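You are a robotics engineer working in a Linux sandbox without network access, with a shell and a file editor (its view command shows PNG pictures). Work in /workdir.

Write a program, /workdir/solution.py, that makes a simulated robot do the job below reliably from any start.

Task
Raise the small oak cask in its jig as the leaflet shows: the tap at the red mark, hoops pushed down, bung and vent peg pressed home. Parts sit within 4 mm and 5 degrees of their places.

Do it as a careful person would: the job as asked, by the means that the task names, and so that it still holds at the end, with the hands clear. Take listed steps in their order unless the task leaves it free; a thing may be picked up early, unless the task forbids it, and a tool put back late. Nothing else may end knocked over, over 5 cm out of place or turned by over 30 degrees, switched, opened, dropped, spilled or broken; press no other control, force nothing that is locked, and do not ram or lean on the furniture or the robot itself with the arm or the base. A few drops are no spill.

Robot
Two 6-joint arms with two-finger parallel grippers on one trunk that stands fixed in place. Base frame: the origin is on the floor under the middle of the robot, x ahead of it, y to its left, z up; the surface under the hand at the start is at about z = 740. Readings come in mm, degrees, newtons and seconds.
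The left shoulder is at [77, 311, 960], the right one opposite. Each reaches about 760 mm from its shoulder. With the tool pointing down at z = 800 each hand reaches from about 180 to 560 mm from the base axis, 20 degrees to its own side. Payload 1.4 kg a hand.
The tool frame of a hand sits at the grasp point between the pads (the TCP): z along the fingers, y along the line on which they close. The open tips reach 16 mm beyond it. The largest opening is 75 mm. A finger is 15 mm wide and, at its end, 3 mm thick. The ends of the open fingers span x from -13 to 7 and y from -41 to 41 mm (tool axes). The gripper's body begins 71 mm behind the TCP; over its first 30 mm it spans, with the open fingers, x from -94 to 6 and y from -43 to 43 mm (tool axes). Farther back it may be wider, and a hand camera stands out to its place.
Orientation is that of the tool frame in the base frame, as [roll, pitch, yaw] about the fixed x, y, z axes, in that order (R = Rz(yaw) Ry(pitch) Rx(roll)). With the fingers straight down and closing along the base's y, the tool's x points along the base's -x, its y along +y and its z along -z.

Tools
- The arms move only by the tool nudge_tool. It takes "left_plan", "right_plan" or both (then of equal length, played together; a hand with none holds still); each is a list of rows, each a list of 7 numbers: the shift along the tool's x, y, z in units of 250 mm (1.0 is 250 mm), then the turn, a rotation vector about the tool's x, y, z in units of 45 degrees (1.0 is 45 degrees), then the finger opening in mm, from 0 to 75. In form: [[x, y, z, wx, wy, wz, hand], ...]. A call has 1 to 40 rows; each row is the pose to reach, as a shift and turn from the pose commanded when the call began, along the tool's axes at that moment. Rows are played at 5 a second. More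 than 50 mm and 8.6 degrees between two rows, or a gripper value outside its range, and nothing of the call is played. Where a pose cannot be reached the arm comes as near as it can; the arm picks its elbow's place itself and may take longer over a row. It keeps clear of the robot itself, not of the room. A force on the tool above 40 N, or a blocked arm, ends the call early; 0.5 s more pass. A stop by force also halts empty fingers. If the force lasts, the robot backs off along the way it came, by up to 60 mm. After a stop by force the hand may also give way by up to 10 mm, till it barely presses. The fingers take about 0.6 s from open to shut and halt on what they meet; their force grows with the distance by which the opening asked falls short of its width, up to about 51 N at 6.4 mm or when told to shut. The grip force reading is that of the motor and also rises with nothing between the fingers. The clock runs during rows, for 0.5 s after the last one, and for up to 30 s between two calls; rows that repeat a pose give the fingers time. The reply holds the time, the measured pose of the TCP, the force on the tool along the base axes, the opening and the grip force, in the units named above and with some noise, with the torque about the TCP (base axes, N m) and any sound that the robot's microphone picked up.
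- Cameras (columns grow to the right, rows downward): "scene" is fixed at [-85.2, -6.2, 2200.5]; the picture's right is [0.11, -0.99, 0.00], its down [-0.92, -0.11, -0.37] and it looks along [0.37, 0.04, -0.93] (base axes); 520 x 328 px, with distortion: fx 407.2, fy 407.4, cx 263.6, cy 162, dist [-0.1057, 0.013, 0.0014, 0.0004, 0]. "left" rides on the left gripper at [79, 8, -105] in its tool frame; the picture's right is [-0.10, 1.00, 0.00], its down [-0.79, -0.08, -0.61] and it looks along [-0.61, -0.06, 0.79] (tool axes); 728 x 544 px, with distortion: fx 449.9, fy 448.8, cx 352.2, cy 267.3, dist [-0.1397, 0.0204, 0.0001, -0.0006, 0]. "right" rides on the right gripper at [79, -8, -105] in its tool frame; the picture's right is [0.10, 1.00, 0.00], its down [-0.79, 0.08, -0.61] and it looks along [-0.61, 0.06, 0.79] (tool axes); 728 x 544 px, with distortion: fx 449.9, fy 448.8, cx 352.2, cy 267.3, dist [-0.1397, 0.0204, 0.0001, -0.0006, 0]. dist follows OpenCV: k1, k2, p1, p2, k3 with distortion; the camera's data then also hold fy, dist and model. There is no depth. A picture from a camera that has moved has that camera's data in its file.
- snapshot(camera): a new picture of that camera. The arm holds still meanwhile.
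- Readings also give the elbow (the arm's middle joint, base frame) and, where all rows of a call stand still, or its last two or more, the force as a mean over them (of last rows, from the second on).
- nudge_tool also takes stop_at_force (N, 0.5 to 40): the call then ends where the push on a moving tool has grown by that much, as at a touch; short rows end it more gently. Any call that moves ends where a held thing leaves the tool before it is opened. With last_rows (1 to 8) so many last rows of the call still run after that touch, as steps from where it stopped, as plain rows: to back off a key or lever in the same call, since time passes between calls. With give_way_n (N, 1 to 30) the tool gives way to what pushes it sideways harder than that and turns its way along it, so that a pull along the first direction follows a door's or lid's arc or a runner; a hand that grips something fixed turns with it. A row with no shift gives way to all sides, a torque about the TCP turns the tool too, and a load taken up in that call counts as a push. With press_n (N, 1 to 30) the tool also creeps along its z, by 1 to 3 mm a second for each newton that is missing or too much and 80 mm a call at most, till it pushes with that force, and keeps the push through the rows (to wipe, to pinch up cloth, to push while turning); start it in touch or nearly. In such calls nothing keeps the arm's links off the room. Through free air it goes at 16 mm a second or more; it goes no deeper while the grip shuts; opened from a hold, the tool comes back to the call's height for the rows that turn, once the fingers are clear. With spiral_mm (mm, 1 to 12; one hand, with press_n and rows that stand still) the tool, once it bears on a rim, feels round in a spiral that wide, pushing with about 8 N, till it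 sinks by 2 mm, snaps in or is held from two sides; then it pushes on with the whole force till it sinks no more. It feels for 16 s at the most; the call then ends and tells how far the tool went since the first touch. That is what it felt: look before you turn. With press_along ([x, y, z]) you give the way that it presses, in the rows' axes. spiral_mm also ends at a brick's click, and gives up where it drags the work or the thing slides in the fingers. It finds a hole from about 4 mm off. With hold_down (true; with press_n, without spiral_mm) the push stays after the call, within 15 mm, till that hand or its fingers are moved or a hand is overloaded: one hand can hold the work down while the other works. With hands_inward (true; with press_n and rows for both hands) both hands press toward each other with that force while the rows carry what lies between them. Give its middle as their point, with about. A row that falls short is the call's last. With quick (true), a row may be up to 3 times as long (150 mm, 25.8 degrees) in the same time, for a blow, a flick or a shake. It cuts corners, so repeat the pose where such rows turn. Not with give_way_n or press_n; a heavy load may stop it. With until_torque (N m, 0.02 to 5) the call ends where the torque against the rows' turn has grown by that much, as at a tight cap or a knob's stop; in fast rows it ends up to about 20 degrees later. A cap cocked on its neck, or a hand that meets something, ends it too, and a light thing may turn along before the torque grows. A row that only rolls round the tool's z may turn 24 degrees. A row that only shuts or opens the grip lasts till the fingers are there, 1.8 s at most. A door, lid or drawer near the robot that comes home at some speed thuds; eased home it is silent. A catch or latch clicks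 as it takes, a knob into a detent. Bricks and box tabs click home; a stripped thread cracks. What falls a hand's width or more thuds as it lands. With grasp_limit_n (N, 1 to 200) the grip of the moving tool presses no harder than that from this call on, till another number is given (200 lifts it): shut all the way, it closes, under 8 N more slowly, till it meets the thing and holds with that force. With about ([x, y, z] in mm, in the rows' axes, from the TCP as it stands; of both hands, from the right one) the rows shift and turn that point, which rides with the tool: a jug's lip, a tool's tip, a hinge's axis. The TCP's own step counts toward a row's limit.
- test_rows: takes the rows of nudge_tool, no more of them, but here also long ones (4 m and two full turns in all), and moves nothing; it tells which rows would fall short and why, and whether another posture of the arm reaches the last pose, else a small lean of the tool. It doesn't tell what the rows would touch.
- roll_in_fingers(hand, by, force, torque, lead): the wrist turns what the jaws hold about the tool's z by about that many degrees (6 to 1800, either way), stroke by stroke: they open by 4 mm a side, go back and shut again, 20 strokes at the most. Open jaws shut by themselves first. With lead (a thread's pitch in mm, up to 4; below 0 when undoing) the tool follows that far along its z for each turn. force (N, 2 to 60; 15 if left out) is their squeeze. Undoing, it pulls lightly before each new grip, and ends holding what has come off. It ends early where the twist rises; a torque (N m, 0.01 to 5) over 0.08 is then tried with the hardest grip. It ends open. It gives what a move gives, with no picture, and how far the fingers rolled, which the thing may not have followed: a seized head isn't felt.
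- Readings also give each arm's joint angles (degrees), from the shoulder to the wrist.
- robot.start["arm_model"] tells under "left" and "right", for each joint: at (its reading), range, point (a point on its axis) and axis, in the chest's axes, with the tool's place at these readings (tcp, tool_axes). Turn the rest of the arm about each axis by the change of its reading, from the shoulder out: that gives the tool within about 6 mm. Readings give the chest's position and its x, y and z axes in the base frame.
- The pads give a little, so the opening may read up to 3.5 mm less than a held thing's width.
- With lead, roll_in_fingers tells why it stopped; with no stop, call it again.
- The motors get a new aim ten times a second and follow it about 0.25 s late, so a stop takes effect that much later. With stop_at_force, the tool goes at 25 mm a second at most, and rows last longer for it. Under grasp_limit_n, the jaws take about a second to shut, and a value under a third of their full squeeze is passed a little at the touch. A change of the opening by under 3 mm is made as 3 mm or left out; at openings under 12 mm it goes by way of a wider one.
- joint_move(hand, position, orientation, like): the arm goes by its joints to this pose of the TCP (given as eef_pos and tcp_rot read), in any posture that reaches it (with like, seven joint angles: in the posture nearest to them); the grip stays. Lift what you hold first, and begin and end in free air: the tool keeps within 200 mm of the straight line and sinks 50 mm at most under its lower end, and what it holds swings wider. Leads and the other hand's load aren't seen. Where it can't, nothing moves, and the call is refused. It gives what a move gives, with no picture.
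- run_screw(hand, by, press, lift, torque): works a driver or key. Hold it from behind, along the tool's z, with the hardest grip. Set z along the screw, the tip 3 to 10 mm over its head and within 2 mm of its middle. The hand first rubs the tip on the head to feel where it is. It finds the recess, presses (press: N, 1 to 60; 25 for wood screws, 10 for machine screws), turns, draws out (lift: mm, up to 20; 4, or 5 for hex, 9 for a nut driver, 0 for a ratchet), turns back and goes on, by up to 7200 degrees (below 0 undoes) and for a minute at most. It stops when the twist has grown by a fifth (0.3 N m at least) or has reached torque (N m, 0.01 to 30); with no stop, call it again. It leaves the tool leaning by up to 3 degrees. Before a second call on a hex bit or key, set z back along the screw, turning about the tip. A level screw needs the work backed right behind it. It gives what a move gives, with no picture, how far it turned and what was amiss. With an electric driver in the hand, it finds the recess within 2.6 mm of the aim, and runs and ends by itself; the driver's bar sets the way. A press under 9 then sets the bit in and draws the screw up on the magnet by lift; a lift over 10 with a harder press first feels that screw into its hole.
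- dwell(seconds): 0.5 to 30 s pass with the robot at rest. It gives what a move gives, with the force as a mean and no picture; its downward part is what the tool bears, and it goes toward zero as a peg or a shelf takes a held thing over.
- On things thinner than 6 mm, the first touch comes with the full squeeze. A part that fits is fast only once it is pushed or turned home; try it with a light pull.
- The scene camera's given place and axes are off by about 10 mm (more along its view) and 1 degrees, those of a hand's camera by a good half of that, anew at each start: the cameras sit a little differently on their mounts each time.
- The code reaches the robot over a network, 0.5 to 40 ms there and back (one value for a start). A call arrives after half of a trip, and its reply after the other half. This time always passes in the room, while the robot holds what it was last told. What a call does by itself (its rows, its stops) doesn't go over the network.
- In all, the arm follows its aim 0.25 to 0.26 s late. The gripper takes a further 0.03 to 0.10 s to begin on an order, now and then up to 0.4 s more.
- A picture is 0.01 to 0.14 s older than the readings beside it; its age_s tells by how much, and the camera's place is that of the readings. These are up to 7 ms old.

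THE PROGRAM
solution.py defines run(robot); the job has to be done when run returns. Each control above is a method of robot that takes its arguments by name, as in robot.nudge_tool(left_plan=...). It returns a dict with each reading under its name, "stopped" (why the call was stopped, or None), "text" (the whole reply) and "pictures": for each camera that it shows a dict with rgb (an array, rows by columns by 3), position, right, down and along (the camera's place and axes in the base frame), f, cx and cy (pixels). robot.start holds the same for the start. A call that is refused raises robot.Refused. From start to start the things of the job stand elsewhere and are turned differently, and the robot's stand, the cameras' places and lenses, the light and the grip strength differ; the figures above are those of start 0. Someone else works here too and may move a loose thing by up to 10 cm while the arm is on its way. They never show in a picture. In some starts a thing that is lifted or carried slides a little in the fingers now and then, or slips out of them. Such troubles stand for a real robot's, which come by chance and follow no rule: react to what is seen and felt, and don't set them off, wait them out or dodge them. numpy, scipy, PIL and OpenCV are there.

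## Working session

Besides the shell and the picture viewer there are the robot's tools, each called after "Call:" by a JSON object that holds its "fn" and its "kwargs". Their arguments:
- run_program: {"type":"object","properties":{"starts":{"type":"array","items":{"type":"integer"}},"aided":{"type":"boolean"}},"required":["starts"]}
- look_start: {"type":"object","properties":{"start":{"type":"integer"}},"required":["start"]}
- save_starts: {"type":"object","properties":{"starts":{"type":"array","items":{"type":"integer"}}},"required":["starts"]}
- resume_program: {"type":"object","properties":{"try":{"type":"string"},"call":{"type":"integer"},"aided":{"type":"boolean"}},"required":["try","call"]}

Start 0 reads:
clock: 0.0
left_eef_pos: [262.7, 465.5, 1002.5]
left_tcp_rot: [179.4, -0.4, -179.7]
left_wrist_force: [-0.3, -0.4, -0.7]
left_moment: [-0.03, -0.02, 0.01]
left_width: 74.9
left_grasp_force: 0.0
left_joint angles: [-33.5, 5.6, 0.0, 93.7, 80.7, 90.7, -33.3]
left_elbow: [98.2, 325.1, 1223.1]
right_eef_pos: [307.9, -129.3, 1006.4]
right_tcp_rot: [179.1, 0.4, -179.8]
right_wrist_force: [-0.5, -0.1, 0.2]
right_moment: [-0.02, 0.03, 0.03]
right_width: 74.9
right_grasp_force: 0.0
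right_joint angles: [30.1, 14.1, 0.0, 82.6, 82.5, 89.4, 29.9]
right_elbow: [133.1, -257.9, 1215.9]
chest position: [-0.0, -0.1, 959.9]
chest axes: [[1.0, 0.0, 0.0], [0.0, 1.0, 0.0], [0.0, 0.0, 1.0]]
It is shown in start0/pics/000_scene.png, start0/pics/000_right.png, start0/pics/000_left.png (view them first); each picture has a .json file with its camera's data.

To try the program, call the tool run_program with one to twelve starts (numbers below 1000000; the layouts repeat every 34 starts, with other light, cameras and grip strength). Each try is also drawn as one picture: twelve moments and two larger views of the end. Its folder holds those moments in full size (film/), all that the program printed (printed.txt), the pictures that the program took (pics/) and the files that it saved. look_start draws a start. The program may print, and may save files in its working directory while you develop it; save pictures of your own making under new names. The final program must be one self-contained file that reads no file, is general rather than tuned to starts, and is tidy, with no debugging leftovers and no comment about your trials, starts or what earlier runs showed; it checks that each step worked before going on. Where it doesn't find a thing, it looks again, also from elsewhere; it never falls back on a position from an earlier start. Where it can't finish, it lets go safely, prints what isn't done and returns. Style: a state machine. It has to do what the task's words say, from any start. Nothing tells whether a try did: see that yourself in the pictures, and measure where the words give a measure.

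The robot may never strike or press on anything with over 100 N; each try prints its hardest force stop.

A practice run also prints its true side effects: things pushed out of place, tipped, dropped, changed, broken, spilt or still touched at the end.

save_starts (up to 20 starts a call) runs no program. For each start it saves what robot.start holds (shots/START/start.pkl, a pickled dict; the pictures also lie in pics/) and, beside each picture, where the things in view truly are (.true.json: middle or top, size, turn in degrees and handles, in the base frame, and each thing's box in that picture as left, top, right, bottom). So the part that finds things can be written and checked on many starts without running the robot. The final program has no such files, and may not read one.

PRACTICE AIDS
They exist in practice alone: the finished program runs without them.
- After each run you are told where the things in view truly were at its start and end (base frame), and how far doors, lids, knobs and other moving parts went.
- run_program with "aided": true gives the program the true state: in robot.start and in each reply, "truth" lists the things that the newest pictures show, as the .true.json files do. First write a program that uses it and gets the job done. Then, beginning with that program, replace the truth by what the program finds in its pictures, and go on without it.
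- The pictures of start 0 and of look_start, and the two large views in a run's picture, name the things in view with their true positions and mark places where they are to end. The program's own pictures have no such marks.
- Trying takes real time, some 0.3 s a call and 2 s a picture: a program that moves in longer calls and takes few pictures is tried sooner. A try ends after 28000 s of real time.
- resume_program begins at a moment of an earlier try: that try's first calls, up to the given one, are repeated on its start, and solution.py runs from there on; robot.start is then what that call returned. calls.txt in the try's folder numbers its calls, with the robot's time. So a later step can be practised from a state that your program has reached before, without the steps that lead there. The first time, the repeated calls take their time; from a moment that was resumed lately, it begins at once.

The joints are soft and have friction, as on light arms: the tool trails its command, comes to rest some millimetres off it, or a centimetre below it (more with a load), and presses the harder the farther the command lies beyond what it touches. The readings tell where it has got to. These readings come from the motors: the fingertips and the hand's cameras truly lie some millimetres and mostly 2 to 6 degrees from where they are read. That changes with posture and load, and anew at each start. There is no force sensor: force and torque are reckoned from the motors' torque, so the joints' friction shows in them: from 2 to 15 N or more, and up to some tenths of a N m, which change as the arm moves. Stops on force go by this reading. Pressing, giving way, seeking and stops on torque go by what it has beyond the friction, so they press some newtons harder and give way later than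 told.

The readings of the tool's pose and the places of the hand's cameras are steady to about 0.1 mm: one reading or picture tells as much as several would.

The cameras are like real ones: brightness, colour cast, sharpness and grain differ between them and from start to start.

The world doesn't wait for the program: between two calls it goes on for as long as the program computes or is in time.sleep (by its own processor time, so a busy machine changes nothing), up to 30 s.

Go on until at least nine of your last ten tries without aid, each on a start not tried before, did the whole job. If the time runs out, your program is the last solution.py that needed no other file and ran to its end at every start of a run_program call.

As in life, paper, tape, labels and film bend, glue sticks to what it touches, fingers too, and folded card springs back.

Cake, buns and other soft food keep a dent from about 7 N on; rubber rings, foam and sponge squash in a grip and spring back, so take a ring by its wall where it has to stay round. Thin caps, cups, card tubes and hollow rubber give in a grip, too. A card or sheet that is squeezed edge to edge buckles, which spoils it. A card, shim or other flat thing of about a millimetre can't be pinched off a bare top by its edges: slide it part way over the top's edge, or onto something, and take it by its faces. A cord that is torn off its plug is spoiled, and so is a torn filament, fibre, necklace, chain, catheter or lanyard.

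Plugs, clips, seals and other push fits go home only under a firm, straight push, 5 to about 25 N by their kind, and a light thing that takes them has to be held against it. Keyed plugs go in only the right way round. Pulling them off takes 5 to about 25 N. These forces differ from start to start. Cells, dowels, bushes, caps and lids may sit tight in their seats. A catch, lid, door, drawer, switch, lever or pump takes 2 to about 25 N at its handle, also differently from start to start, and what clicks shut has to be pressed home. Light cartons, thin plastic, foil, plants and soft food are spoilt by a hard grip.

```bash
cd /workdir; ls -laR . | head -50; cat start0/pics/*.json; nproc; free -g; python3 -V
```

```text
.:
total 16
drwxr-xr-x  4 agent agent 4096 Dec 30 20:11 .
drwxr-xr-x 22 root  root  4096 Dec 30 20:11 ..
drwxr-xr-x  2 agent agent 4096 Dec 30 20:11 pics
drwxr-xr-x  3 agent agent 4096 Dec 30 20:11 start0

./pics:
total 8
drwxr-xr-x 2 agent agent 4096 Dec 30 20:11 .
drwxr-xr-x 4 agent agent 4096 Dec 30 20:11 ..

./start0:
total 12
drwxr-xr-x 3 agent agent 4096 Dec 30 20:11 .
drwxr-xr-x 4 agent agent 4096 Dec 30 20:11 ..
drwxr-xr-x 2 agent agent 4096 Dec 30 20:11 pics

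./start0/pics:
total 1284
drwxr-xr-x 2 agent agent   4096 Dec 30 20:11 .
drwxr-xr-x 3 agent agent   4096 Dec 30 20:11 ..
-rw-r--r-- 1 agent agent    275 Jan  1  1970 000_left.json
-rw-r--r-- 1 agent agent 507214 Jan  1  1970 000_left.png
-rw-r--r-- 1 agent agent    275 Jan  1  1970 000_right.json
-rw-r--r-- 1 agent agent 548339 Jan  1  1970 000_right.png
-rw-r--r-- 1 agent agent    271 Jan  1  1970 000_scene.json
-rw-r--r-- 1 agent agent 234761 Jan  1  1970 000_scene.png
{"position": [184.8, 471.8, 1108.5], "right": [0.0931, 0.9956, 0.0102], "down": [0.7907, -0.0802, 0.6069], "along": [0.605, -0.0484, -0.7948], "f": 449.9, "cx": 352.2, "cy": 267.3, "fy": 448.8, "dist": [-0.1397, 0.0204, 0.0001, -0.0006, 0], "model": "radial", "age_s": 0.032}{"position": [228.2, -140.8, 1110.4], "right": [-0.1006, 0.9948, 0.0155], "down": [0.7813, 0.0694, 0.6202], "along": [0.616, 0.0745, -0.7843], "f": 449.9, "cx": 352.2, "cy": 267.3, "fy": 448.8, "dist": [-0.1397, 0.0204, 0.0001, -0.0006, 0], "model": "radial", "age_s": 0.041}{"position": [-85.2, -6.2, 2200.5], "right": [0.1135, -0.9935, 0.0], "down": [-0.9235, -0.1055, -0.3688], "along": [0.3664, 0.0419, -0.9295], "f": 407.2, "cx": 263.6, "cy": 162.0, "fy": 407.4, "dist": [-0.1057, 0.013, 0.0014, 0.0004, 0], "model": "radial", "age_s": 0.11}2
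               total        used        free      shared  buff/cache   available
Mem:               3           0           3           0           0           3
Swap:              0           0           0
Python 3.13.15
```

View /workdir/start0/pics/000_scene.png

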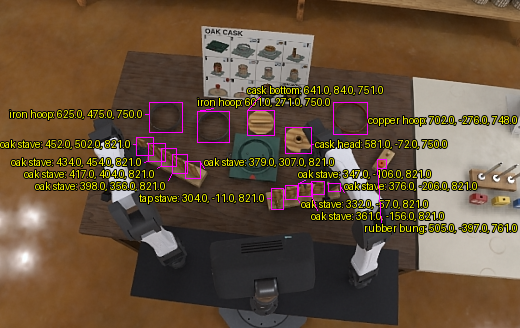

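View /workdir/start0/pics/000_right.png

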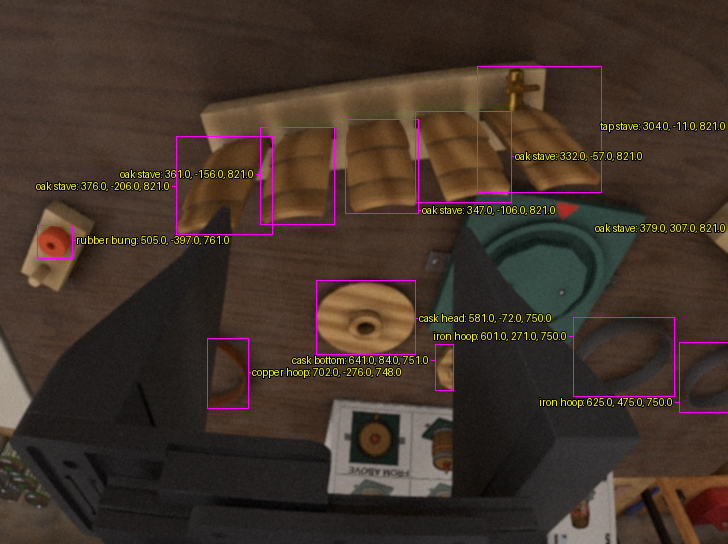

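View /workdir/start0/pics/000_left.png

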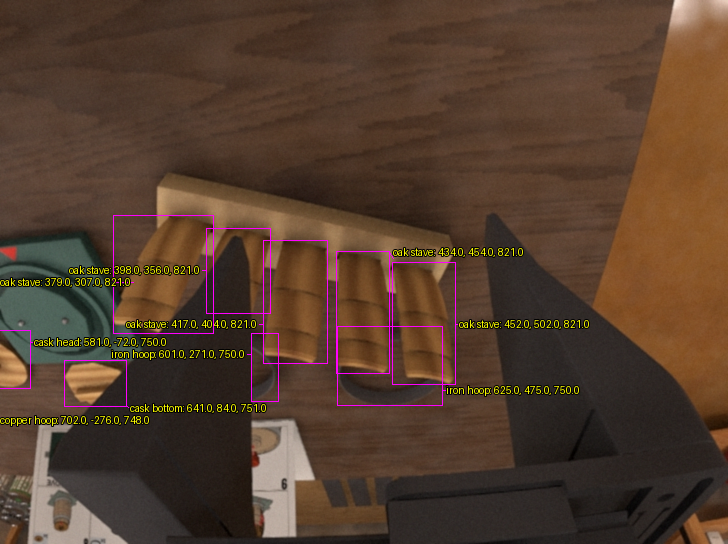

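Call:
{"fn": "save_starts", "kwargs": {"starts": [0,1,2,3,4,5,6,7,8,9,10,11,12,13,14,15,16,17,18,19]}}

```text
shots/0: start.pkl, pics/000_scene.true.json, pics/000_right.true.json, pics/000_left.true.json
shots/1: start.pkl, pics/000_scene.true.json, pics/000_right.true.json, pics/000_left.true.json
shots/2: start.pkl, pics/000_scene.true.json, pics/000_right.true.json, pics/000_left.true.json
shots/3: start.pkl, pics/000_scene.true.json, pics/000_right.true.json, pics/000_left.true.json
shots/4: start.pkl, pics/000_scene.true.json, pics/000_right.true.json, pics/000_left.true.json
shots/5: start.pkl, pics/000_scene.true.json, pics/000_right.true.json, pics/000_left.true.json
shots/6: start.pkl, pics/000_scene.true.json, pics/000_right.true.json, pics/000_left.true.json
shots/7: start.pkl, pics/000_scene.true.json, pics/000_right.true.json, pics/000_left.true.json
shots/8: start.pkl, pics/000_scene.true.json, pics/000_right.true.json, pics/000_left.true.json
shots/9: start.pkl, pics/000_scene.true.json, pics/000_right.true.json, pics/000_left.true.json
shots/10: start.pkl, pics/000_scene.true.json, pics/000_right.true.json, pics/000_left.true.json
shots/11: start.pkl, pics/000_scene.true.json, pics/000_right.true.json, pics/000_left.true.json
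shots/12: start.pkl, pics/000_scene.true.json, pics/000_right.true.json, pics/000_left.true.json
shots/13: start.pkl, pics/000_scene.true.json, pics/000_right.true.json, pics/000_left.true.json
shots/14: start.pkl, pics/000_scene.true.json, pics/000_right.true.json, pics/000_left.true.json
shots/15: start.pkl, pics/000_scene.true.json, pics/000_right.true.json, pics/000_left.true.json
shots/16: start.pkl, pics/000_scene.true.json, pics/000_right.true.json, pics/000_left.true.json
shots/17: start.pkl, pics/000_scene.true.json, pics/000_right.true.json, pics/000_left.true.json
shots/18: start.pkl, pics/000_scene.true.json, pics/000_right.true.json, pics/000_left.true.json
shots/19: start.pkl, pics/000_scene.true.json, pics/000_right.true.json, pics/000_left.true.json
```

Call:
{"fn": "look_start", "kwargs": {"start": 1}}

```text
clock: 0.0
left_eef_pos: [277.0, 437.5, 964.8]
left_tcp_rot: [179.8, -0.5, -179.8]
left_wrist_force: [0.3, 0.4, 0.8]
left_moment: [0.01, 0.01, 0.0]
left_width: 74.9
left_grasp_force: 0.0
left_joint angles: [-27.6, 5.4, 0.0, 102.5, 72.5, 90.4, -27.5]
left_elbow: [100.0, 320.9, 1223.1]
right_eef_pos: [325.4, -223.8, 1002.8]
right_tcp_rot: [179.2, 0.6, -179.8]
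right_wrist_force: [1.0, 0.5, 1.2]
right_moment: [-0.02, 0.01, -0.01]
right_width: 74.9
right_grasp_force: 0.0
right_joint angles: [13.5, 9.7, 0.0, 88.8, 80.8, 89.4, 13.4]
right_elbow: [123.1, -285.1, 1220.0]
chest position: [-0.1, 0.0, 959.8]
chest axes: [[1.0, 0.0, 0.0], [0.0, 1.0, 0.0], [0.0, 0.0, 1.0]]
pictures: runs/002_start1/pics/000_scene.png, runs/002_start1/pics/000_right.png, runs/002_start1/pics/000_left.png
```

```bash
cd /workdir; cat shots/0/pics/000_scene.true.json; echo; python3 -c "
import pickle,pprint
s=pickle.load(open('shots/0/start.pkl','rb'))
for k,v in s.items():
    if k=='pictures':
        for c,p in v.items(): print(c,{a:(b if a!='rgb' else b.shape) for a,b in p.items()})
    else: print(k); pprint.pprint(v,width=200)
"; pip list 2>/dev/null
```

```text
{"time_s": 0.0, "things": [{"name": "tap stave", "centre": [304.0, -11.0, 821.0], "size": [43.0, 44.0, 150.0], "yaw": -73.0, "tilt": 1, "foot_top_z": [745.0, 896.0], "box": [271, 188, 283, 209]}, {"name": "oak stave", "centre": [332.0, -57.0, 821.0], "size": [43.0, 17.0, 150.0], "yaw": -73.0, "tilt": 1, "foot_top_z": [746.0, 896.0], "box": [285, 185, 297, 199]}, {"name": "oak stave", "centre": [347.0, -106.0, 821.0], "size": [43.0, 17.0, 150.0], "yaw": -73.0, "tilt": 1, "foot_top_z": [746.0, 896.0], "box": [298, 183, 312, 196]}, {"name": "oak stave", "centre": [361.0, -156.0, 821.0], "size": [43.0, 17.0, 150.0], "yaw": -73.0, "tilt": 1, "foot_top_z": [746.0, 896.0], "box": [311, 181, 324, 194]}, {"name": "oak stave", "centre": [376.0, -206.0, 821.0], "size": [43.0, 17.0, 150.0], "yaw": -73.0, "tilt": 1, "foot_top_z": [746.0, 896.0], "box": [328, 183, 340, 191]}, {"name": "oak stave", "centre": [452.0, 502.0, 821.0], "size": [43.0, 17.0, 150.0], "yaw": -110.0, "tilt": 1, "foot_top_z": [746.0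, 896.0], "box": [136, 137, 153, 155]}, {"name": "oak stave", "centre": [434.0, 454.0, 821.0], "size": [43.0, 17.0, 150.0], "yaw": -110.0, "tilt": 1, "foot_top_z": [746.0, 896.0], "box": [148, 143, 165, 161]}, {"name": "oak stave", "centre": [417.0, 404.0, 821.0], "size": [43.0, 17.0, 150.0], "yaw": -110.0, "tilt": 0, "foot_top_z": [746.0, 896.0], "box": [161, 148, 176, 166]}, {"name": "oak stave", "centre": [398.0, 356.0, 821.0], "size": [43.0, 17.0, 150.0], "yaw": -110.0, "tilt": 1, "foot_top_z": [746.0, 896.0], "box": [172, 154, 187, 173]}, {"name": "oak stave", "centre": [379.0, 307.0, 821.0], "size": [43.0, 17.0, 150.0], "yaw": -110.0, "tilt": 1, "foot_top_z": [746.0, 896.0], "box": [185, 161, 200, 178]}, {"name": "iron hoop", "centre": [601.0, 271.0, 750.0], "size": [130.0, 130.0, 20.0], "yaw": -75.0, "tilt": 0, "foot_top_z": [740.0, 760.0], "box": [197, 111, 229, 142]}, {"name": "iron hoop", "centre": [625.0, 475.0, 750.0], "size": [130.0, 130.0, 20.0], "yaw": -108.0, "tilt": 0, "foot_top_z": [740.0, 760.0], "box": [149, 102, 182, 132]}, {"name": "copper hoop", "centre": [702.0, -276.0, 748.0], "size": [140.0, 140.0, 16.0], "yaw": -114.0, "tilt": 0, "foot_top_z": [740.0, 756.0], "box": [333, 102, 367, 134]}, {"name": "cask bottom", "centre": [641.0, 84.0, 751.0], "size": [110.0, 105.0, 22.0], "yaw": -83.0, "tilt": 0, "foot_top_z": [740.0, 762.0], "box": [247, 110, 274, 135]}, {"name": "cask head", "centre": [581.0, -72.0, 750.0], "size": [111.0, 111.0, 21.0], "yaw": -94.0, "tilt": 0, "foot_top_z": [740.0, 761.0], "box": [285, 127, 311, 153]}, {"name": "rubber bung", "centre": [505.0, -397.0, 761.0], "size": [30.0, 29.0, 28.0], "yaw": -121.0, "tilt": 0, "foot_top_z": [747.0, 775.0], "box": [377, 159, 386, 168]}]}
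stopped
None
text
('clock: 0.0\n'
 'left_eef_pos: [262.7, 465.5, 1002.5]\n'
 'left_tcp_rot: [179.4, -0.4, -179.7]\n'
 'left_wrist_force: [-0.3, -0.4, -0.7]\n'
 'left_moment: [-0.03, -0.02, 0.01]\n'
 'left_width: 74.9\n'
 'left_grasp_force: 0.0\n'
 'left_joint angles: [-33.5, 5.6, 0.0, 93.7, 80.7, 90.7, -33.3]\n'
 'left_elbow: [98.2, 325.1, 1223.1]\n'
 'right_eef_pos: [307.9, -129.3, 1006.4]\n'
 'right_tcp_rot: [179.1, 0.4, -179.8]\n'
 'right_wrist_force: [-0.5, -0.1, 0.2]\n'
 'right_moment: [-0.02, 0.03, 0.03]\n'
 'right_width: 74.9\n'
 'right_grasp_force: 0.0\n'
 'right_joint angles: [30.1, 14.1, 0.0, 82.6, 82.5, 89.4, 29.9]\n'
 'right_elbow: [133.1, -257.9, 1215.9]\n'
 'chest position: [-0.0, -0.1, 959.9]\n'
 'chest axes: [[1.0, 0.0, 0.0], [0.0, 1.0, 0.0], [0.0, 0.0, 1.0]]')
clock
0.0
left_eef_pos
[262.7, 465.5, 1002.5]
left_tcp_rot
[179.4, -0.4, -179.7]
left_wrist_force
[-0.3, -0.4, -0.7]
left_moment
[-0.03, -0.02, 0.01]
left_width
74.9
left_grasp_force
0.0
left_joint angles
[-33.5, 5.6, 0.0, 93.7, 80.7, 90.7, -33.3]
left_elbow
[98.2, 325.1, 1223.1]
right_eef_pos
[307.9, -129.3, 1006.4]
right_tcp_rot
[179.1, 0.4, -179.8]
right_wrist_force
[-0.5, -0.1, 0.2]
right_moment
[-0.02, 0.03, 0.03]
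right_width
74.9
right_grasp_force
0.0
right_joint angles
[30.1, 14.1, 0.0, 82.6, 82.5, 89.4, 29.9]
right_elbow
[133.1, -257.9, 1215.9]
chest position
[-0.0, -0.1, 959.9]
chest axes
[[1.0, 0.0, 0.0], [0.0, 1.0, 0.0], [0.0, 0.0, 1.0]]
scene {'position': array([ -85.2,   -6.2, 2200.5]), 'right': array([ 0.1135, -0.9935,  0.    ]), 'down': array([-0.9235, -0.1055, -0.3688]), 'along': array([ 0.3664,  0.0419, -0.9295]), 'f': 407.2, 'cx': 263.6, 'cy': 162.0, 'fy': 407.4, 'dist': array([-0.1057,  0.013 ,  0.0014,  0.0004,  0.    ]), 'model': 'radial', 'age_s': 0.11, 'rgb': (328, 520, 3)}
right {'position': array([ 228.2, -140.8, 1110.4]), 'right': array([-0.1006,  0.9948,  0.0155]), 'down': array([0.7813, 0.0694, 0.6202]), 'along': array([ 0.616 ,  0.0745, -0.7843]), 'f': 449.9, 'cx': 352.2, 'cy': 267.3, 'fy': 448.8, 'dist': array([-1.397e-01,  2.040e-02,  1.000e-04, -6.000e-04,  0.000e+00]), 'model': 'radial', 'age_s': 0.041, 'rgb': (544, 728, 3)}
left {'position': array([ 184.8,  471.8, 1108.5]), 'right': array([0.0931, 0.9956, 0.0102]), 'down': array([ 0.7907, -0.0802,  0.6069]), 'along': array([ 0.605 , -0.0484, -0.7948]), 'f': 449.9, 'cx': 352.2, 'cy': 267.3, 'fy': 448.8, 'dist': array([-1.397e-01,  2.040e-02,  1.000e-04, -6.000e-04,  0.000e+00]), 'model': 'radial', 'age_s': 0.032, 'rgb': (544, 728, 3)}
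arm_model
{'left': {'at': [-33.52, 5.58, 0.0, 93.69, 80.75, 90.68, -33.26],
          'axis': [[0.0, 0.0, -1.0], [-0.5522, 0.8337, 0.0], [0.0, 0.0, 0.0], [-0.5522, 0.8337, 0.0], [-0.5522, 0.8337, 0.0], [0.8337, 0.5522, -0.0002], [0.0067, -0.0098, 0.9999]],
          'point': [[60.0, 300.0, -40.9], [76.7, 311.0, 0.0], [76.7, 311.0, 0.0], [98.1, 325.2, 262.7], [307.7, 464.0, 282.5], [340.6, 485.9, 208.5], [307.5, 464.4, 173.2]],
          'range': [[-148.0, 173.0], [-88.0, 118.0], [0.0, 0.0], [2.0, 175.0], [-88.0, 88.0], [2.0, 178.0], [-118.0, 118.0]],
          'slides': [False, False, False, False, False, False, False],
          'tcp': [262.6, 465.5, 42.5],
          'tool_axes': [[-1.0, -0.0045, 0.0067], [-0.0044, 0.9999, 0.0098], [-0.0067, 0.0098, -0.9999]]},
 'right': {'at': [30.09, 14.12, 0.0, 82.58, 82.47, 89.44, 29.92],
           'axis': [[0.0, 0.0, 1.0], [-0.5013, 0.8653, 0.0], [0.0, 0.0, 0.0], [-0.5013, 0.8653, 0.0], [-0.5013, 0.8653, 0.0], [-0.8652, -0.5012, -0.0144], [0.0076, 0.0157, -0.9998]],
           'point': [[60.0, -300.0, -40.9], [77.3, -290.0, 0.0], [77.3, -290.0, 0.0], [133.0, -257.7, 256.0], [349.6, -132.2, 287.0], [384.7, -111.9, 213.6], [350.8, -131.1, 177.7]],
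           'range': [[-148.0, 173.0], [-88.0, 118.0], [0.0, 0.0], [2.0, 175.0], [-88.0, 88.0], [2.0, 178.0], [-118.0, 118.0]],
           'slides': [False, False, False, False, False, False, False],
           'tcp': [307.8, -129.2, 46.4],
           'tool_axes': [[-1.0, -0.0029, -0.0076], [-0.003, 0.9999, 0.0157], [0.0076, 0.0157, -0.9998]]}}
```

View /workdir/runs/002_start1/pics/000_scene.png

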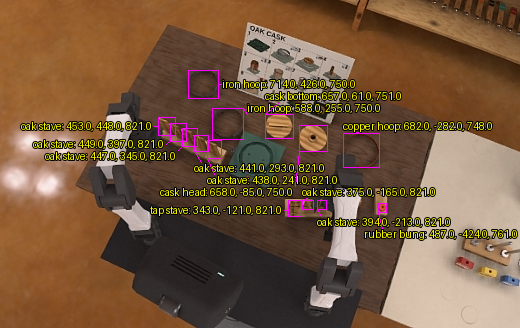

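Call:
{"fn": "save_starts", "kwargs": {"starts": [20,21,22,23,24,25,26,27,28,29,30,31,32,33]}}

```text
shots/20: start.pkl, pics/000_scene.true.json, pics/000_right.true.json, pics/000_left.true.json
shots/21: start.pkl, pics/000_scene.true.json, pics/000_right.true.json, pics/000_left.true.json
shots/22: start.pkl, pics/000_scene.true.json, pics/000_right.true.json, pics/000_left.true.json
shots/23: start.pkl, pics/000_scene.true.json, pics/000_right.true.json, pics/000_left.true.json
shots/24: start.pkl, pics/000_scene.true.json, pics/000_right.true.json, pics/000_left.true.json
shots/25: start.pkl, pics/000_scene.true.json, pics/000_right.true.json, pics/000_left.true.json
shots/26: start.pkl, pics/000_scene.true.json, pics/000_right.true.json, pics/000_left.true.json
shots/27: start.pkl, pics/000_scene.true.json, pics/000_right.true.json, pics/000_left.true.json
shots/28: start.pkl, pics/000_scene.true.json, pics/000_right.true.json, pics/000_left.true.json
shots/29: start.pkl, pics/000_scene.true.json, pics/000_right.true.json, pics/000_left.true.json
shots/30: start.pkl, pics/000_scene.true.json, pics/000_right.true.json, pics/000_left.true.json
shots/31: start.pkl, pics/000_scene.true.json, pics/000_right.true.json, pics/000_left.true.json
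shots/32: start.pkl, pics/000_scene.true.json, pics/000_right.true.json, pics/000_left.true.json
shots/33: start.pkl, pics/000_scene.true.json, pics/000_right.true.json, pics/000_left.true.json
```

```bash
cd /workdir; ls; ls shots/0/pics; python3 -c "
import numpy,scipy,cv2,PIL;print(numpy.__version__,scipy.__version__,cv2.__version__,PIL.__version__)
import importlib
for m in ['matplotlib','sklearn','torch','numba','skimage','mujoco']:
    try: importlib.import_module(m); print(m,'ok')
    except Exception as e: print(m,'no')
"; which gcc cc g++
python3 -c "
import pickle,cv2,numpy as np
ims=[]
for i in range(12):
    s=pickle.load(open(f'shots/{i}/start.pkl','rb'))
    ims.append(s['pictures']['scene']['rgb'][:,:,::-1])
cv2.imwrite('pics/sc_a.png',np.vstack([np.hstack(ims[i*3:i*3+3]) for i in range(4)]))
"
```

```text
pics
runs
shots
start0
000_left.json
000_left.png
000_left.true.json
000_right.json
000_right.png
000_right.true.json
000_scene.json
000_scene.png
000_scene.true.json
2.3.5 1.16.1 4.12.0 12.3.0
matplotlib no
sklearn no
torch no
numba no
skimage no
mujoco okwhich: no gcc in (/usr/local/sbin:/usr/local/bin:/usr/sbin:/usr/bin:/sbin:/bin)
which: no cc in (/usr/local/sbin:/usr/local/bin:/usr/sbin:/usr/bin:/sbin:/bin)
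which: no g++ in (/usr/local/sbin:/usr/local/bin:/usr/sbin:/usr/bin:/sbin:/bin)
```

View /workdir/pics/sc_a.png

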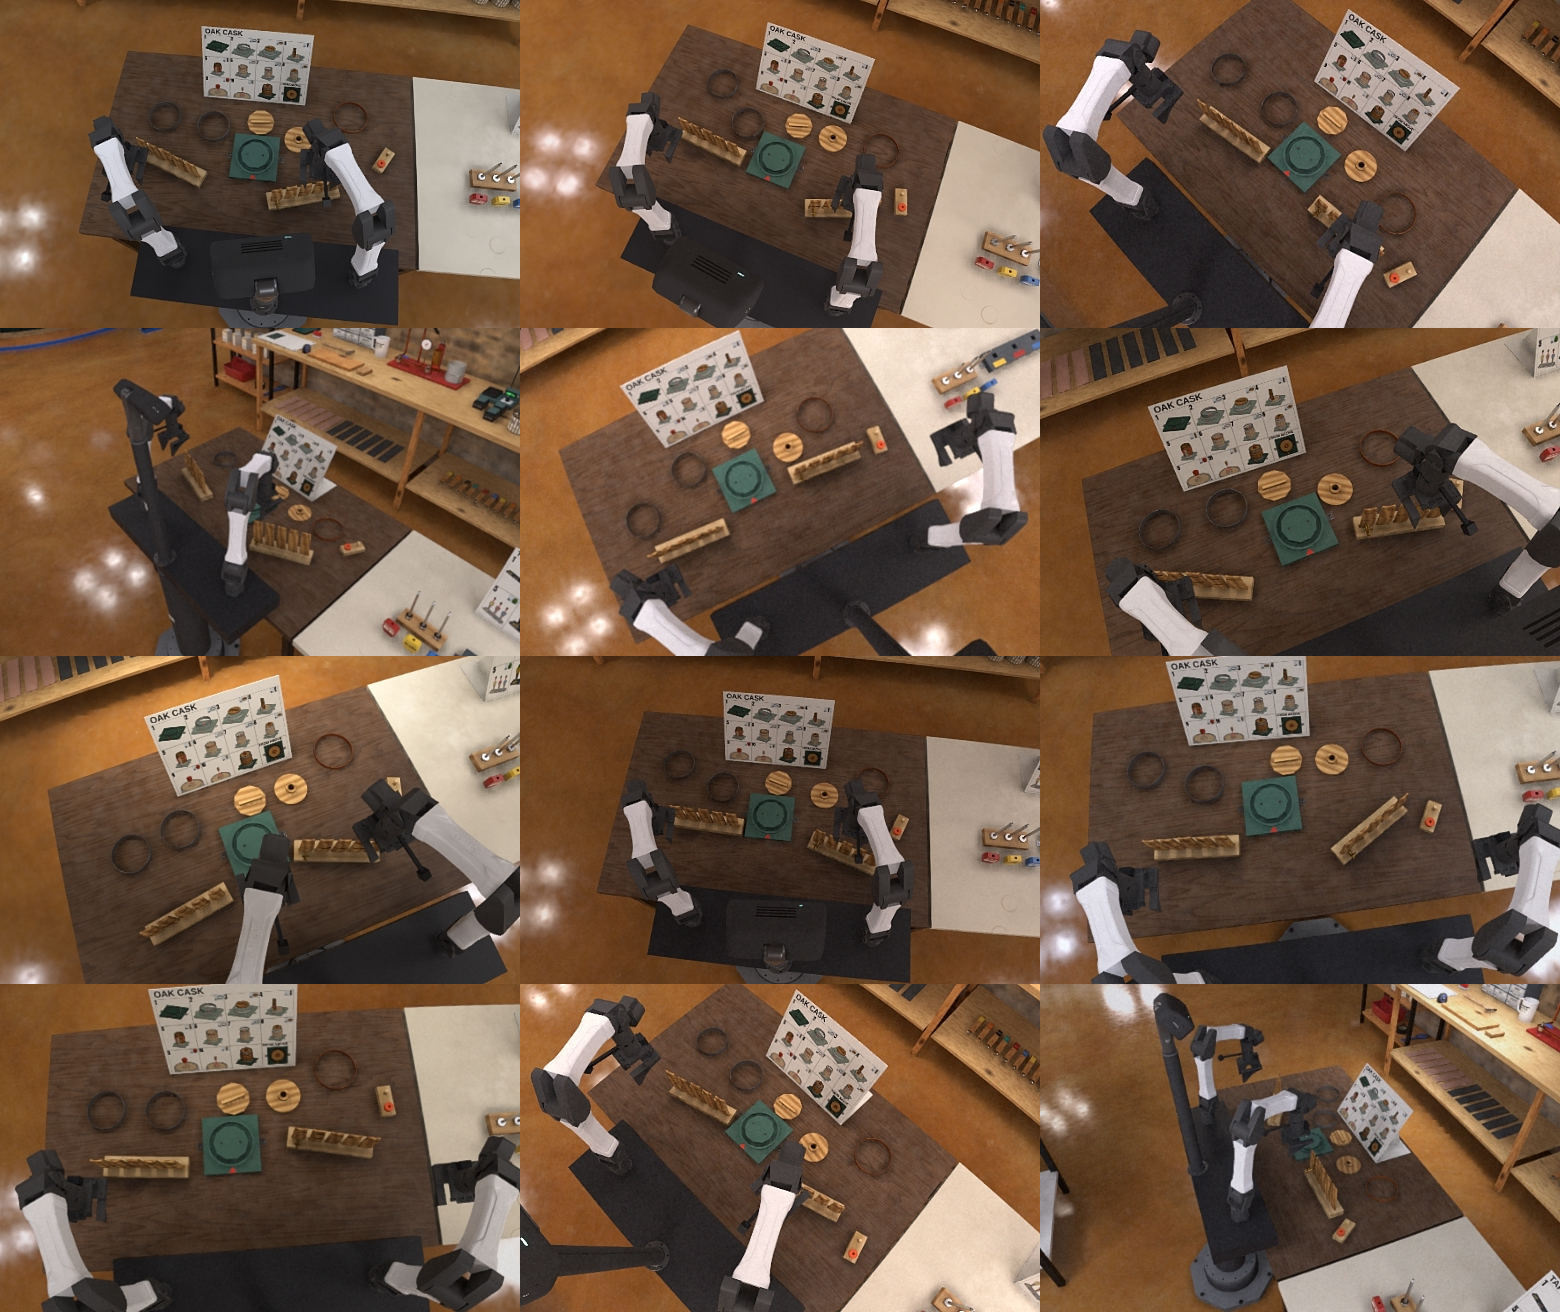

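```bash
cd /workdir; python3 -c "
import json,pickle,numpy as np
for i in range(34):
    th={}
    for c in ['scene','left','right']:
        for t in json.load(open(f'shots/{i}/pics/000_{c}.true.json'))['things']:
            th[(t['name'],tuple(t['centre']))]=t
    s=pickle.load(open(f'shots/{i}/start.pkl','rb'))
    def f(n): return ' '.join('(%d,%d,%d|%d)'%(*t['centre'],t['yaw']) for k,t in th.items() if k[0]==n)
    print(i,'tap',f('tap stave'),'iron',f('iron hoop'),'cop',f('copper hoop'),'bot',f('cask bottom'),'head',f('cask head'),'bung',f('rubber bung'), set(k[0] for k in th)-{'tap stave','iron hoop','copper hoop','cask bottom','cask head','rubber bung','oak stave'})
"; python3 -c "
import json,pickle,numpy as np
for i in range(34):
    s=pickle.load(open(f'shots/{i}/start.pkl','rb'))
    p=s['pictures']
    print(i,s['left_eef_pos'],s['right_eef_pos'],s['chest position'],p['scene']['position'],p['scene']['f'],p['left']['f'],p['left']['rgb'].shape,p['scene']['rgb'].shape,p['left']['model'],p['scene']['model'],s['arm_model']['left']['point'][0])
"
```

```text
0 tap (304,-11,821|-73) iron (601,271,750|-75) (625,475,750|-108) cop (702,-276,748|-114) bot (641,84,751|-83) head (581,-72,750|-94) bung (505,-397,761|-121) set()
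1 tap (343,-121,821|-69) iron (588,255,750|-91) (714,426,750|-113) cop (682,-282,748|-118) bot (657,61,751|-71) head (658,-85,750|-96) bung (487,-424,761|-72) set()
2 tap (424,-76,821|-87) iron (606,277,750|-114) (588,530,750|-118) cop (606,-267,748|-100) bot (705,111,751|-88) head (649,-74,750|-83) bung (440,-395,761|-113) set()
3 tap (322,-134,821|-63) iron (628,291,750|-64) (638,482,750|-68) cop (638,-269,748|-95) bot (654,70,751|-86) head (626,-105,750|-102) bung (601,-411,761|-118) set()
4 tap (451,-51,821|-94) iron (668,310,750|-121) (571,543,750|-109) cop (648,-214,748|-89) bot (711,91,751|-86) head (578,-63,750|-91) bung (427,-378,761|-98) set()
5 tap (394,-88,821|-104) iron (634,276,750|-106) (646,491,750|-82) cop (649,-265,748|-98) bot (655,110,751|-91) head (567,-63,750|-120) bung (383,-389,761|-125) set()
6 tap (444,-46,821|-112) iron (671,297,750|-92) (647,472,750|-79) cop (761,-291,748|-64) bot (687,49,751|-90) head (680,-96,750|-80) bung (521,-414,761|-112) set()
7 tap (382,-99,821|-109) iron (594,295,750|-104) (680,494,750|-74) cop (678,-308,748|-65) bot (639,74,751|-105) head (604,-117,750|-88) bung (472,-407,761|-113) set()
8 tap (391,-133,821|-58) iron (691,303,750|-104) (773,503,750|-80) cop (748,-306,748|-101) bot (742,24,751|-89) head (724,-130,750|-117) bung (459,-405,761|-119) set()
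9 tap (472,-117,821|-102) iron (616,297,750|-118) (633,496,750|-56) cop (716,-269,748|-99) bot (640,76,751|-71) head (638,-88,750|-77) bung (569,-423,761|-86) set()
10 tap (383,-104,821|-74) iron (619,292,750|-77) (632,511,750|-79) cop (712,-281,748|-100) bot (637,83,751|-86) head (583,-98,750|-98) bung (393,-448,761|-76) set()
11 tap (413,-113,821|-89) iron (634,236,750|-93) (738,435,750|-64) cop (678,-292,748|-75) bot (653,78,751|-94) head (607,-106,750|-106) bung (411,-448,761|-56) set()
12 tap (386,-106,821|-84) iron (623,254,750|-79) (566,528,750|-80) cop (658,-305,748|-73) bot (634,43,751|-88) head (571,-90,750|-90) bung (349,-419,761|-73) set()
13 tap (313,-14,821|-68) iron (629,256,750|-89) (597,479,750|-82) cop (611,-272,748|-105) bot (638,22,751|-95) head (620,-110,750|-90) bung (388,-300,761|-111) set()
14 tap (350,-60,821|-76) iron (635,286,750|-78) (690,451,750|-89) cop (575,-271,748|-80) bot (646,72,751|-91) head (592,-75,750|-64) bung (355,-424,761|-90) set()
15 tap (395,-62,821|-87) iron (674,265,750|-102) (666,477,750|-124) cop (738,-290,748|-123) bot (687,94,751|-76) head (615,-78,750|-61) bung (444,-367,761|-100) set()
16 tap (396,-45,821|-89) iron (629,244,750|-108) (739,440,750|-71) cop (656,-313,748|-108) bot (649,58,751|-89) head (642,-104,750|-93) bung (351,-360,761|-125) set()
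17 tap (389,41,821|-90) iron (630,367,750|-96) (686,549,750|-91) cop (734,-255,748|-65) bot (695,138,751|-98) head (572,-70,750|-117) bung (471,-304,761|-79) set()
18 tap (383,-69,821|-85) iron (590,255,750|-113) (603,499,750|-109) cop (708,-285,748|-76) bot (701,63,751|-91) head (646,-89,750|-62) bung (521,-433,761|-112) set()
19 tap (358,-92,821|-83) iron (656,314,750|-91) (620,465,750|-89) cop (707,-283,748|-99) bot (656,133,751|-96) head (624,-84,750|-113) bung (550,-435,761|-92) set()
20 tap (333,3,821|-60) iron (686,316,750|-90) (697,489,750|-77) cop (694,-267,748|-93) bot (691,66,751|-100) head (660,-104,750|-78) bung (574,-392,761|-84) set()
21 tap (438,-30,821|-101) iron (641,329,750|-54) (659,551,750|-95) cop (655,-221,748|-88) bot (704,79,751|-100) head (617,-67,750|-84) bung (428,-350,761|-70) set()
22 tap (403,-57,821|-116) iron (634,287,750|-89) (691,461,750|-64) cop (693,-283,748|-99) bot (640,120,751|-99) head (592,-83,750|-78) bung (451,-420,761|-93) set()
23 tap (410,-46,821|-63) iron (612,267,750|-102) (681,509,750|-91) cop (744,-287,748|-101) bot (686,88,751|-76) head (693,-83,750|-88) bung (462,-374,761|-101) set()
24 tap (346,-48,821|-78) iron (640,295,750|-79) (684,487,750|-80) cop (666,-290,748|-64) bot (655,82,751|-95) head (595,-72,750|-119) bung (472,-380,761|-126) set()
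25 tap (395,-52,821|-70) iron (625,264,750|-94) (552,462,750|-107) cop (637,-271,748|-91) bot (657,30,751|-93) head (620,-108,750|-86) bung (477,-459,761|-60) set()
26 tap (328,-103,821|-72) iron (642,281,750|-82) (656,471,750|-108) cop (577,-268,748|-93) bot (635,125,751|-95) head (554,-75,750|-85) bung (366,-401,761|-111) set()
27 tap (410,-93,821|-84) iron (657,291,750|-80) (665,479,750|-74) cop (747,-260,748|-82) bot (694,46,751|-95) head (681,-96,750|-85) bung (532,-338,761|-103) set()
28 tap (393,-71,821|-116) iron (601,322,750|-68) (667,520,750|-106) cop (667,-261,748|-90) bot (644,140,751|-88) head (627,-71,750|-95) bung (364,-373,761|-83) set()
29 tap (305,-101,821|-77) iron (630,305,750|-98) (680,467,750|-87) cop (654,-304,748|-92) bot (635,77,751|-84) head (613,-107,750|-109) bung (469,-425,761|-52) set()
30 tap (464,-60,821|-119) iron (597,286,750|-69) (641,471,750|-106) cop (668,-284,748|-105) bot (645,100,751|-86) head (637,-122,750|-90) bung (380,-393,761|-104) set()
31 tap (438,-56,821|-89) iron (635,288,750|-95) (649,465,750|-90) cop (694,-296,748|-87) bot (636,59,751|-82) head (574,-117,750|-97) bung (498,-338,761|-99) set()
32 tap (347,-50,821|-92) iron (636,242,750|-83) (677,435,750|-98) cop (693,-272,748|-109) bot (649,46,751|-104) head (622,-98,750|-97) bung (413,-357,761|-122) set()
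33 tap (372,-48,821|-99) iron (627,263,750|-79) (687,437,750|-94) cop (613,-275,748|-94) bot (638,59,751|-74) head (633,-120,750|-90) bung (404,-377,761|-105) set()
0 [262.7, 465.5, 1002.5] [307.9, -129.3, 1006.4] [-0.0, -0.1, 959.9] [ -85.2   -6.2 2200.5] 407.2 449.9 (544, 728, 3) (328, 520, 3) radial radial [60.0, 300.0, -40.9]
1 [277.0, 437.5, 964.8] [325.4, -223.8, 1002.8] [-0.1, 0.0, 959.8] [  18.3 -127.5 2246.4] 407.2 449.9 (544, 728, 3) (328, 520, 3) radial radial [60.0, 300.0, -40.9]
2 [275.7, 442.8, 1004.9] [342.9, -196.2, 967.2] [-0.1, -0.0, 960.1] [ 280.3 -138.5 1891. ] 343.1 449.9 (544, 728, 3) (328, 520, 3) radial radial [60.0, 300.0, -40.9]
3 [270.7, 448.6, 998.3] [309.2, -127.9, 967.9] [-0.0, 0.1, 959.9] [ -476.4 -1028.1  2059. ] 407.2 449.9 (544, 728, 3) (328, 520, 3) radial radial [60.0, 300.0, -40.9]
4 [261.2, 465.0, 965.5] [264.2, -459.3, 1013.9] [0.2, 0.0, 959.9] [ 288.4   94.9 1942.9] 330.6 449.9 (544, 728, 3) (328, 520, 3) radial radial [60.0, 300.0, -40.9]
5 [269.2, 455.0, 965.8] [288.9, -166.7, 1022.3] [0.2, 0.0, 959.9] [  66.7  210.  1876.6] 407.2 449.9 (544, 728, 3) (328, 520, 3) radial radial [60.0, 300.0, -40.9]
6 [311.3, 118.9, 991.9] [337.5, -206.3, 967.1] [0.0, -0.1, 959.9] [ 236.9  161.3 1887.3] 364.8 449.9 (544, 728, 3) (328, 520, 3) radial radial [60.0, 300.0, -40.9]
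7 [280.3, 436.1, 965.5] [342.8, -195.2, 967.1] [-0.1, -0.0, 960.0] [ -65.1  -13.1 2242.8] 407.2 449.9 (544, 728, 3) (328, 520, 3) radial radial [60.0, 300.0, -40.9]
8 [277.1, 441.6, 964.4] [245.5, -481.5, 966.1] [0.1, -0.1, 960.0] [ 186.3   18.1 1968. ] 390.8 449.9 (544, 728, 3) (328, 520, 3) radial radial [60.0, 300.0, -40.9]
9 [273.2, 442.7, 990.7] [249.5, -484.4, 965.4] [0.1, -0.0, 960.0] [ 225.2   -2.7 1938.8] 385.7 449.9 (544, 728, 3) (328, 520, 3) radial radial [60.0, 300.0, -40.9]
10 [280.7, 439.0, 1012.7] [297.6, -151.1, 1002.7] [-0.2, 0.0, 960.0] [ 227.3 -247.  1887.2] 324.0 449.9 (544, 728, 3) (328, 520, 3) radial radial [60.0, 300.0, -40.9]
11 [273.2, 447.6, 966.2] [307.9, -127.2, 967.0] [0.0, 0.1, 959.8] [  -58.7 -1266.   2066.4] 407.2 449.9 (544, 728, 3) (328, 520, 3) radial radial [60.0, 300.0, -40.9]
12 [274.9, 449.7, 1009.9] [301.5, -145.3, 967.2] [0.0, 0.1, 960.0] [ -434.3 -1034.9  1998.4] 407.2 449.9 (544, 728, 3) (328, 520, 3) radial radial [60.0, 300.0, -40.9]
13 [258.8, 465.5, 1014.0] [313.5, -120.5, 967.9] [-0.4, 0.1, 960.0] [  33.7  -70.6 2200.2] 407.2 449.9 (544, 728, 3) (328, 520, 3) radial radial [60.0, 300.0, -40.9]
14 [267.1, 454.2, 965.4] [286.0, -173.1, 997.7] [0.1, -0.1, 959.9] [  45.9 -764.5 1450.6] 367.1 449.9 (544, 728, 3) (328, 520, 3) radial radial [60.0, 300.0, -40.9]
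15 [274.4, 450.0, 1011.3] [251.4, -476.3, 997.3] [-0.0, -0.1, 960.1] [ 183.4  272.5 1894.4] 331.4 449.9 (544, 728, 3) (328, 520, 3) radial radial [60.0, 300.0, -40.9]
16 [271.2, 451.2, 965.7] [313.1, -118.4, 994.5] [-0.1, 0.0, 960.2] [  68.1  -28.8 2235.1] 407.2 449.9 (544, 728, 3) (328, 520, 3) radial radial [60.0, 300.0, -40.9]
17 [247.9, 481.6, 965.5] [312.9, -122.2, 967.4] [0.2, -0.0, 960.1] [ 298.8  163.6 1928.8] 354.8 449.9 (544, 728, 3) (328, 520, 3) radial radial [60.0, 300.0, -40.9]
18 [271.1, 451.0, 1007.3] [254.8, -476.9, 1019.3] [0.1, -0.1, 960.1] [ 247.3  224.6 1922.2] 345.5 449.9 (544, 728, 3) (328, 520, 3) radial radial [60.0, 300.0, -40.9]
19 [269.3, 450.1, 965.4] [255.2, -475.7, 988.2] [0.1, -0.0, 960.1] [ -18.6 -254.6 2178.7] 407.2 449.9 (544, 728, 3) (328, 520, 3) radial radial [60.0, 300.0, -40.9]
20 [266.2, 458.1, 964.9] [308.7, -126.6, 968.2] [0.0, -0.2, 960.0] [  40.4  325.3 2248. ] 407.2 449.9 (544, 728, 3) (328, 520, 3) radial radial [60.0, 300.0, -40.9]
21 [261.1, 465.4, 964.5] [264.1, -459.4, 997.5] [0.1, -0.2, 959.8] [ 224.6   87.6 1946.3] 356.0 449.9 (544, 728, 3) (328, 520, 3) radial radial [60.0, 300.0, -40.9]
22 [266.9, 458.6, 966.3] [259.9, -467.8, 967.7] [-0.1, -0.1, 960.0] [ 144.  -136.3 1945.2] 326.9 449.9 (544, 728, 3) (328, 520, 3) radial radial [60.0, 300.0, -40.9]
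23 [269.6, 453.7, 965.9] [308.4, -133.5, 1008.2] [0.2, 0.3, 960.0] [ 305.4  102.5 1912.5] 362.0 449.9 (544, 728, 3) (328, 520, 3) radial radial [60.0, 300.0, -40.9]
24 [267.7, 454.8, 1002.3] [302.9, -141.0, 988.8] [-0.1, -0.0, 960.0] [ 247.5  188.2 1950.8] 385.7 449.9 (544, 728, 3) (328, 520, 3) radial radial [60.0, 300.0, -40.9]
25 [274.6, 448.5, 964.7] [251.2, -478.6, 965.3] [-0.0, -0.1, 960.1] [ 237.1   29.8 1916.2] 397.6 449.9 (544, 728, 3) (328, 520, 3) radial radial [60.0, 300.0, -40.9]
26 [274.3, 445.4, 965.5] [299.8, -146.7, 967.2] [0.1, 0.1, 959.9] [   4.6 -320.4 2205.7] 407.2 449.9 (544, 728, 3) (328, 520, 3) radial radial [60.0, 300.0, -40.9]
27 [272.7, 448.7, 965.7] [250.7, -480.7, 965.9] [0.1, -0.0, 959.9] [ 170.5  110.8 1901.5] 334.8 449.9 (544, 728, 3) (328, 520, 3) radial radial [60.0, 300.0, -40.9]
28 [268.3, 455.6, 964.7] [300.5, -145.1, 1021.2] [0.0, 0.0, 960.1] [  86.4  179.  1923.3] 389.2 449.9 (544, 728, 3) (328, 520, 3) radial radial [60.0, 300.0, -40.9]
29 [280.0, 441.7, 965.7] [300.0, -146.9, 967.0] [-0.0, 0.0, 960.0] [ -80.8   82.6 2244. ] 407.2 449.9 (544, 728, 3) (328, 520, 3) radial radial [60.0, 300.0, -40.9]
30 [313.5, 113.6, 967.9] [373.9, -231.9, 966.8] [0.1, -0.1, 960.1] [ 134.2  251.  1870.9] 377.1 449.9 (544, 728, 3) (328, 520, 3) radial radial [60.0, 300.0, -40.9]
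31 [303.5, 137.9, 967.1] [251.9, -478.0, 966.0] [0.1, -0.1, 960.1] [ 236.1  195.4 1898.1] 363.0 449.9 (544, 728, 3) (328, 520, 3) radial radial [60.0, 300.0, -40.9]
32 [263.9, 458.9, 965.1] [300.6, -145.4, 989.4] [-0.1, 0.2, 960.1] [ 280.1  222.8 1898.7] 312.6 449.9 (544, 728, 3) (328, 520, 3) radial radial [60.0, 300.0, -40.9]
33 [264.3, 458.9, 966.0] [303.0, -140.3, 1009.3] [-0.0, 0.1, 959.9] [ -33.2   30.7 2206.9] 407.2 449.9 (544, 728, 3) (328, 520, 3) radial radial [60.0, 300.0, -40.9]
```

```bash
mkdir -p /workdir/dev; cd /workdir; cat > dev/lib0.py <<'EOF'
import numpy as np, cv2, time, pickle
from scipy.spatial.transform import Rotation as Rot

def unit(v):
    v=np.asarray(v,float); return v/np.linalg.norm(v)
def rotv(v): return Rot.from_rotvec(np.asarray(v,float)).as_matrix()
def logr(R): return Rot.from_matrix(R).as_rotvec()
def Rz(d): return rotv([0,0,np.radians(d)])
def Ry(d): return rotv([0,np.radians(d),0])
def Rx(d): return rotv([np.radians(d),0,0])
DOWN=np.diag([-1.,1,-1])
class Bot:
    def __init__(s,robot):
        s.r=robot; s.last=robot.start; s.cmd={}; s.w={}
        for h in ('left','right'):
            s.cmd[h]=s.pose(h); s.w[h]=75.
        s.log=[]
    def pose(s,h):
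        return np.array(s.last[h+'_eef_pos']), Rot.from_euler('xyz',s.last[h+'_tcp_rot'],degrees=True).as_matrix()
    def rows(s,h,p,R,w=None,step=40,ang=7,hold=0):
        p0,R0=s.cmd[h]; d=R0.T@(np.asarray(p,float)-p0); a=np.degrees(logr(R0.T@R))
        n=max(1,int(np.ceil(max(np.linalg.norm(d)/step,np.linalg.norm(a)/ang))))
        w=s.w[h] if w is None else w
        return [[*(d*min(k,n)/n/250),*(a*min(k,n)/n/45),w] for k in range(1,n+1+hold)]
    def go(s,h,p,R,w=None,step=40,ang=7,hold=0,**kw):
        rows=s.rows(h,p,R,w,step,ang,hold)
        if len(rows)>40:
            p0,R0=s.cmd[h]
            s.go(h,(p0+p)/2,R0@rotv(logr(R0.T@R)/2),w,step,ang,0,**kw)
            return s.go(h,p,R,w,step,ang,hold,**kw)
        rows=[[float(x) for x in r] for r in rows]
        s.last=s.r.nudge_tool(**{h+'_plan':rows},**kw)
        s.cmd[h]=(np.array(p,float),R); s.w[h]=rows[-1][-1]
        pm,Rm=s.pose(h)
        print('go',h,np.round(p,1),'err',np.round(pm-p,1),np.round(np.degrees(logr(Rm@R.T)),1),'F',s.last[h+'_wrist_force'],'w',s.last[h+'_width'],s.last['stopped'],list(s.last.get('pictures',{})),'t',s.last['clock'])
        return s.last
    def snap(s,cam,name=None):
        r=s.r.snapshot(camera=cam)
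        pic=r['pictures'][cam]
        rec={k:v for k,v in s.last.items() if k!='pictures'}; rec.update({k:v for k,v in r.items() if k!='pictures'})
        rec['pic']=pic; rec['cam']=cam; rec['name']=name
        s.log.append(rec)
        return pic
    def save(s): pickle.dump(s.log,open('log.pkl','wb'))
def campose(h,target,dist,azim,tilt,py=130):
    """tool pose whose camera sees target at about row py; tool tilted forward by tilt, heading azim"""
    R=Rz(azim)@Ry(-tilt)@DOWN
    sg=1 if h=='left' else -1
    c=np.array([79,8*sg,-105.]); al=unit([-0.61,-0.06*sg,0.79]); dn=unit([-0.79,-0.08*sg,-0.61])
    d=unit(al+dn*(py-267)/450)
    return np.asarray(target,float)-R@(c+d*dist),R
EOF
cat dev/lib0.py > solution.py; cat >> solution.py <<'EOF'
def run(robot):
    b=Bot(robot)
    h='right'
    t0=time.time()
    r=b.go(h,b.cmd[h][0]+[0,0,30],b.cmd[h][1])
    print(r['text'],r.keys(),time.time()-t0)
    for tgt,d,az,tl in [([880,60,860],480,25,40),([880,150,900],330,35,45),([880,-20,900],330,20,45),([850,150,800],330,35,30),([850,-20,800],330,20,30)]:
        p,R=campose(h,tgt,d,az,tl)
        b.go(h,p,R,hold=1)
        t0=time.time(); b.snap(h); print(time.time()-t0)
    print(b.log[-1]['text'])
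    print(b.log[-1].get('truth'))
    b.snap('scene')
    b.save()
EOF
```

```text
(no output)
```

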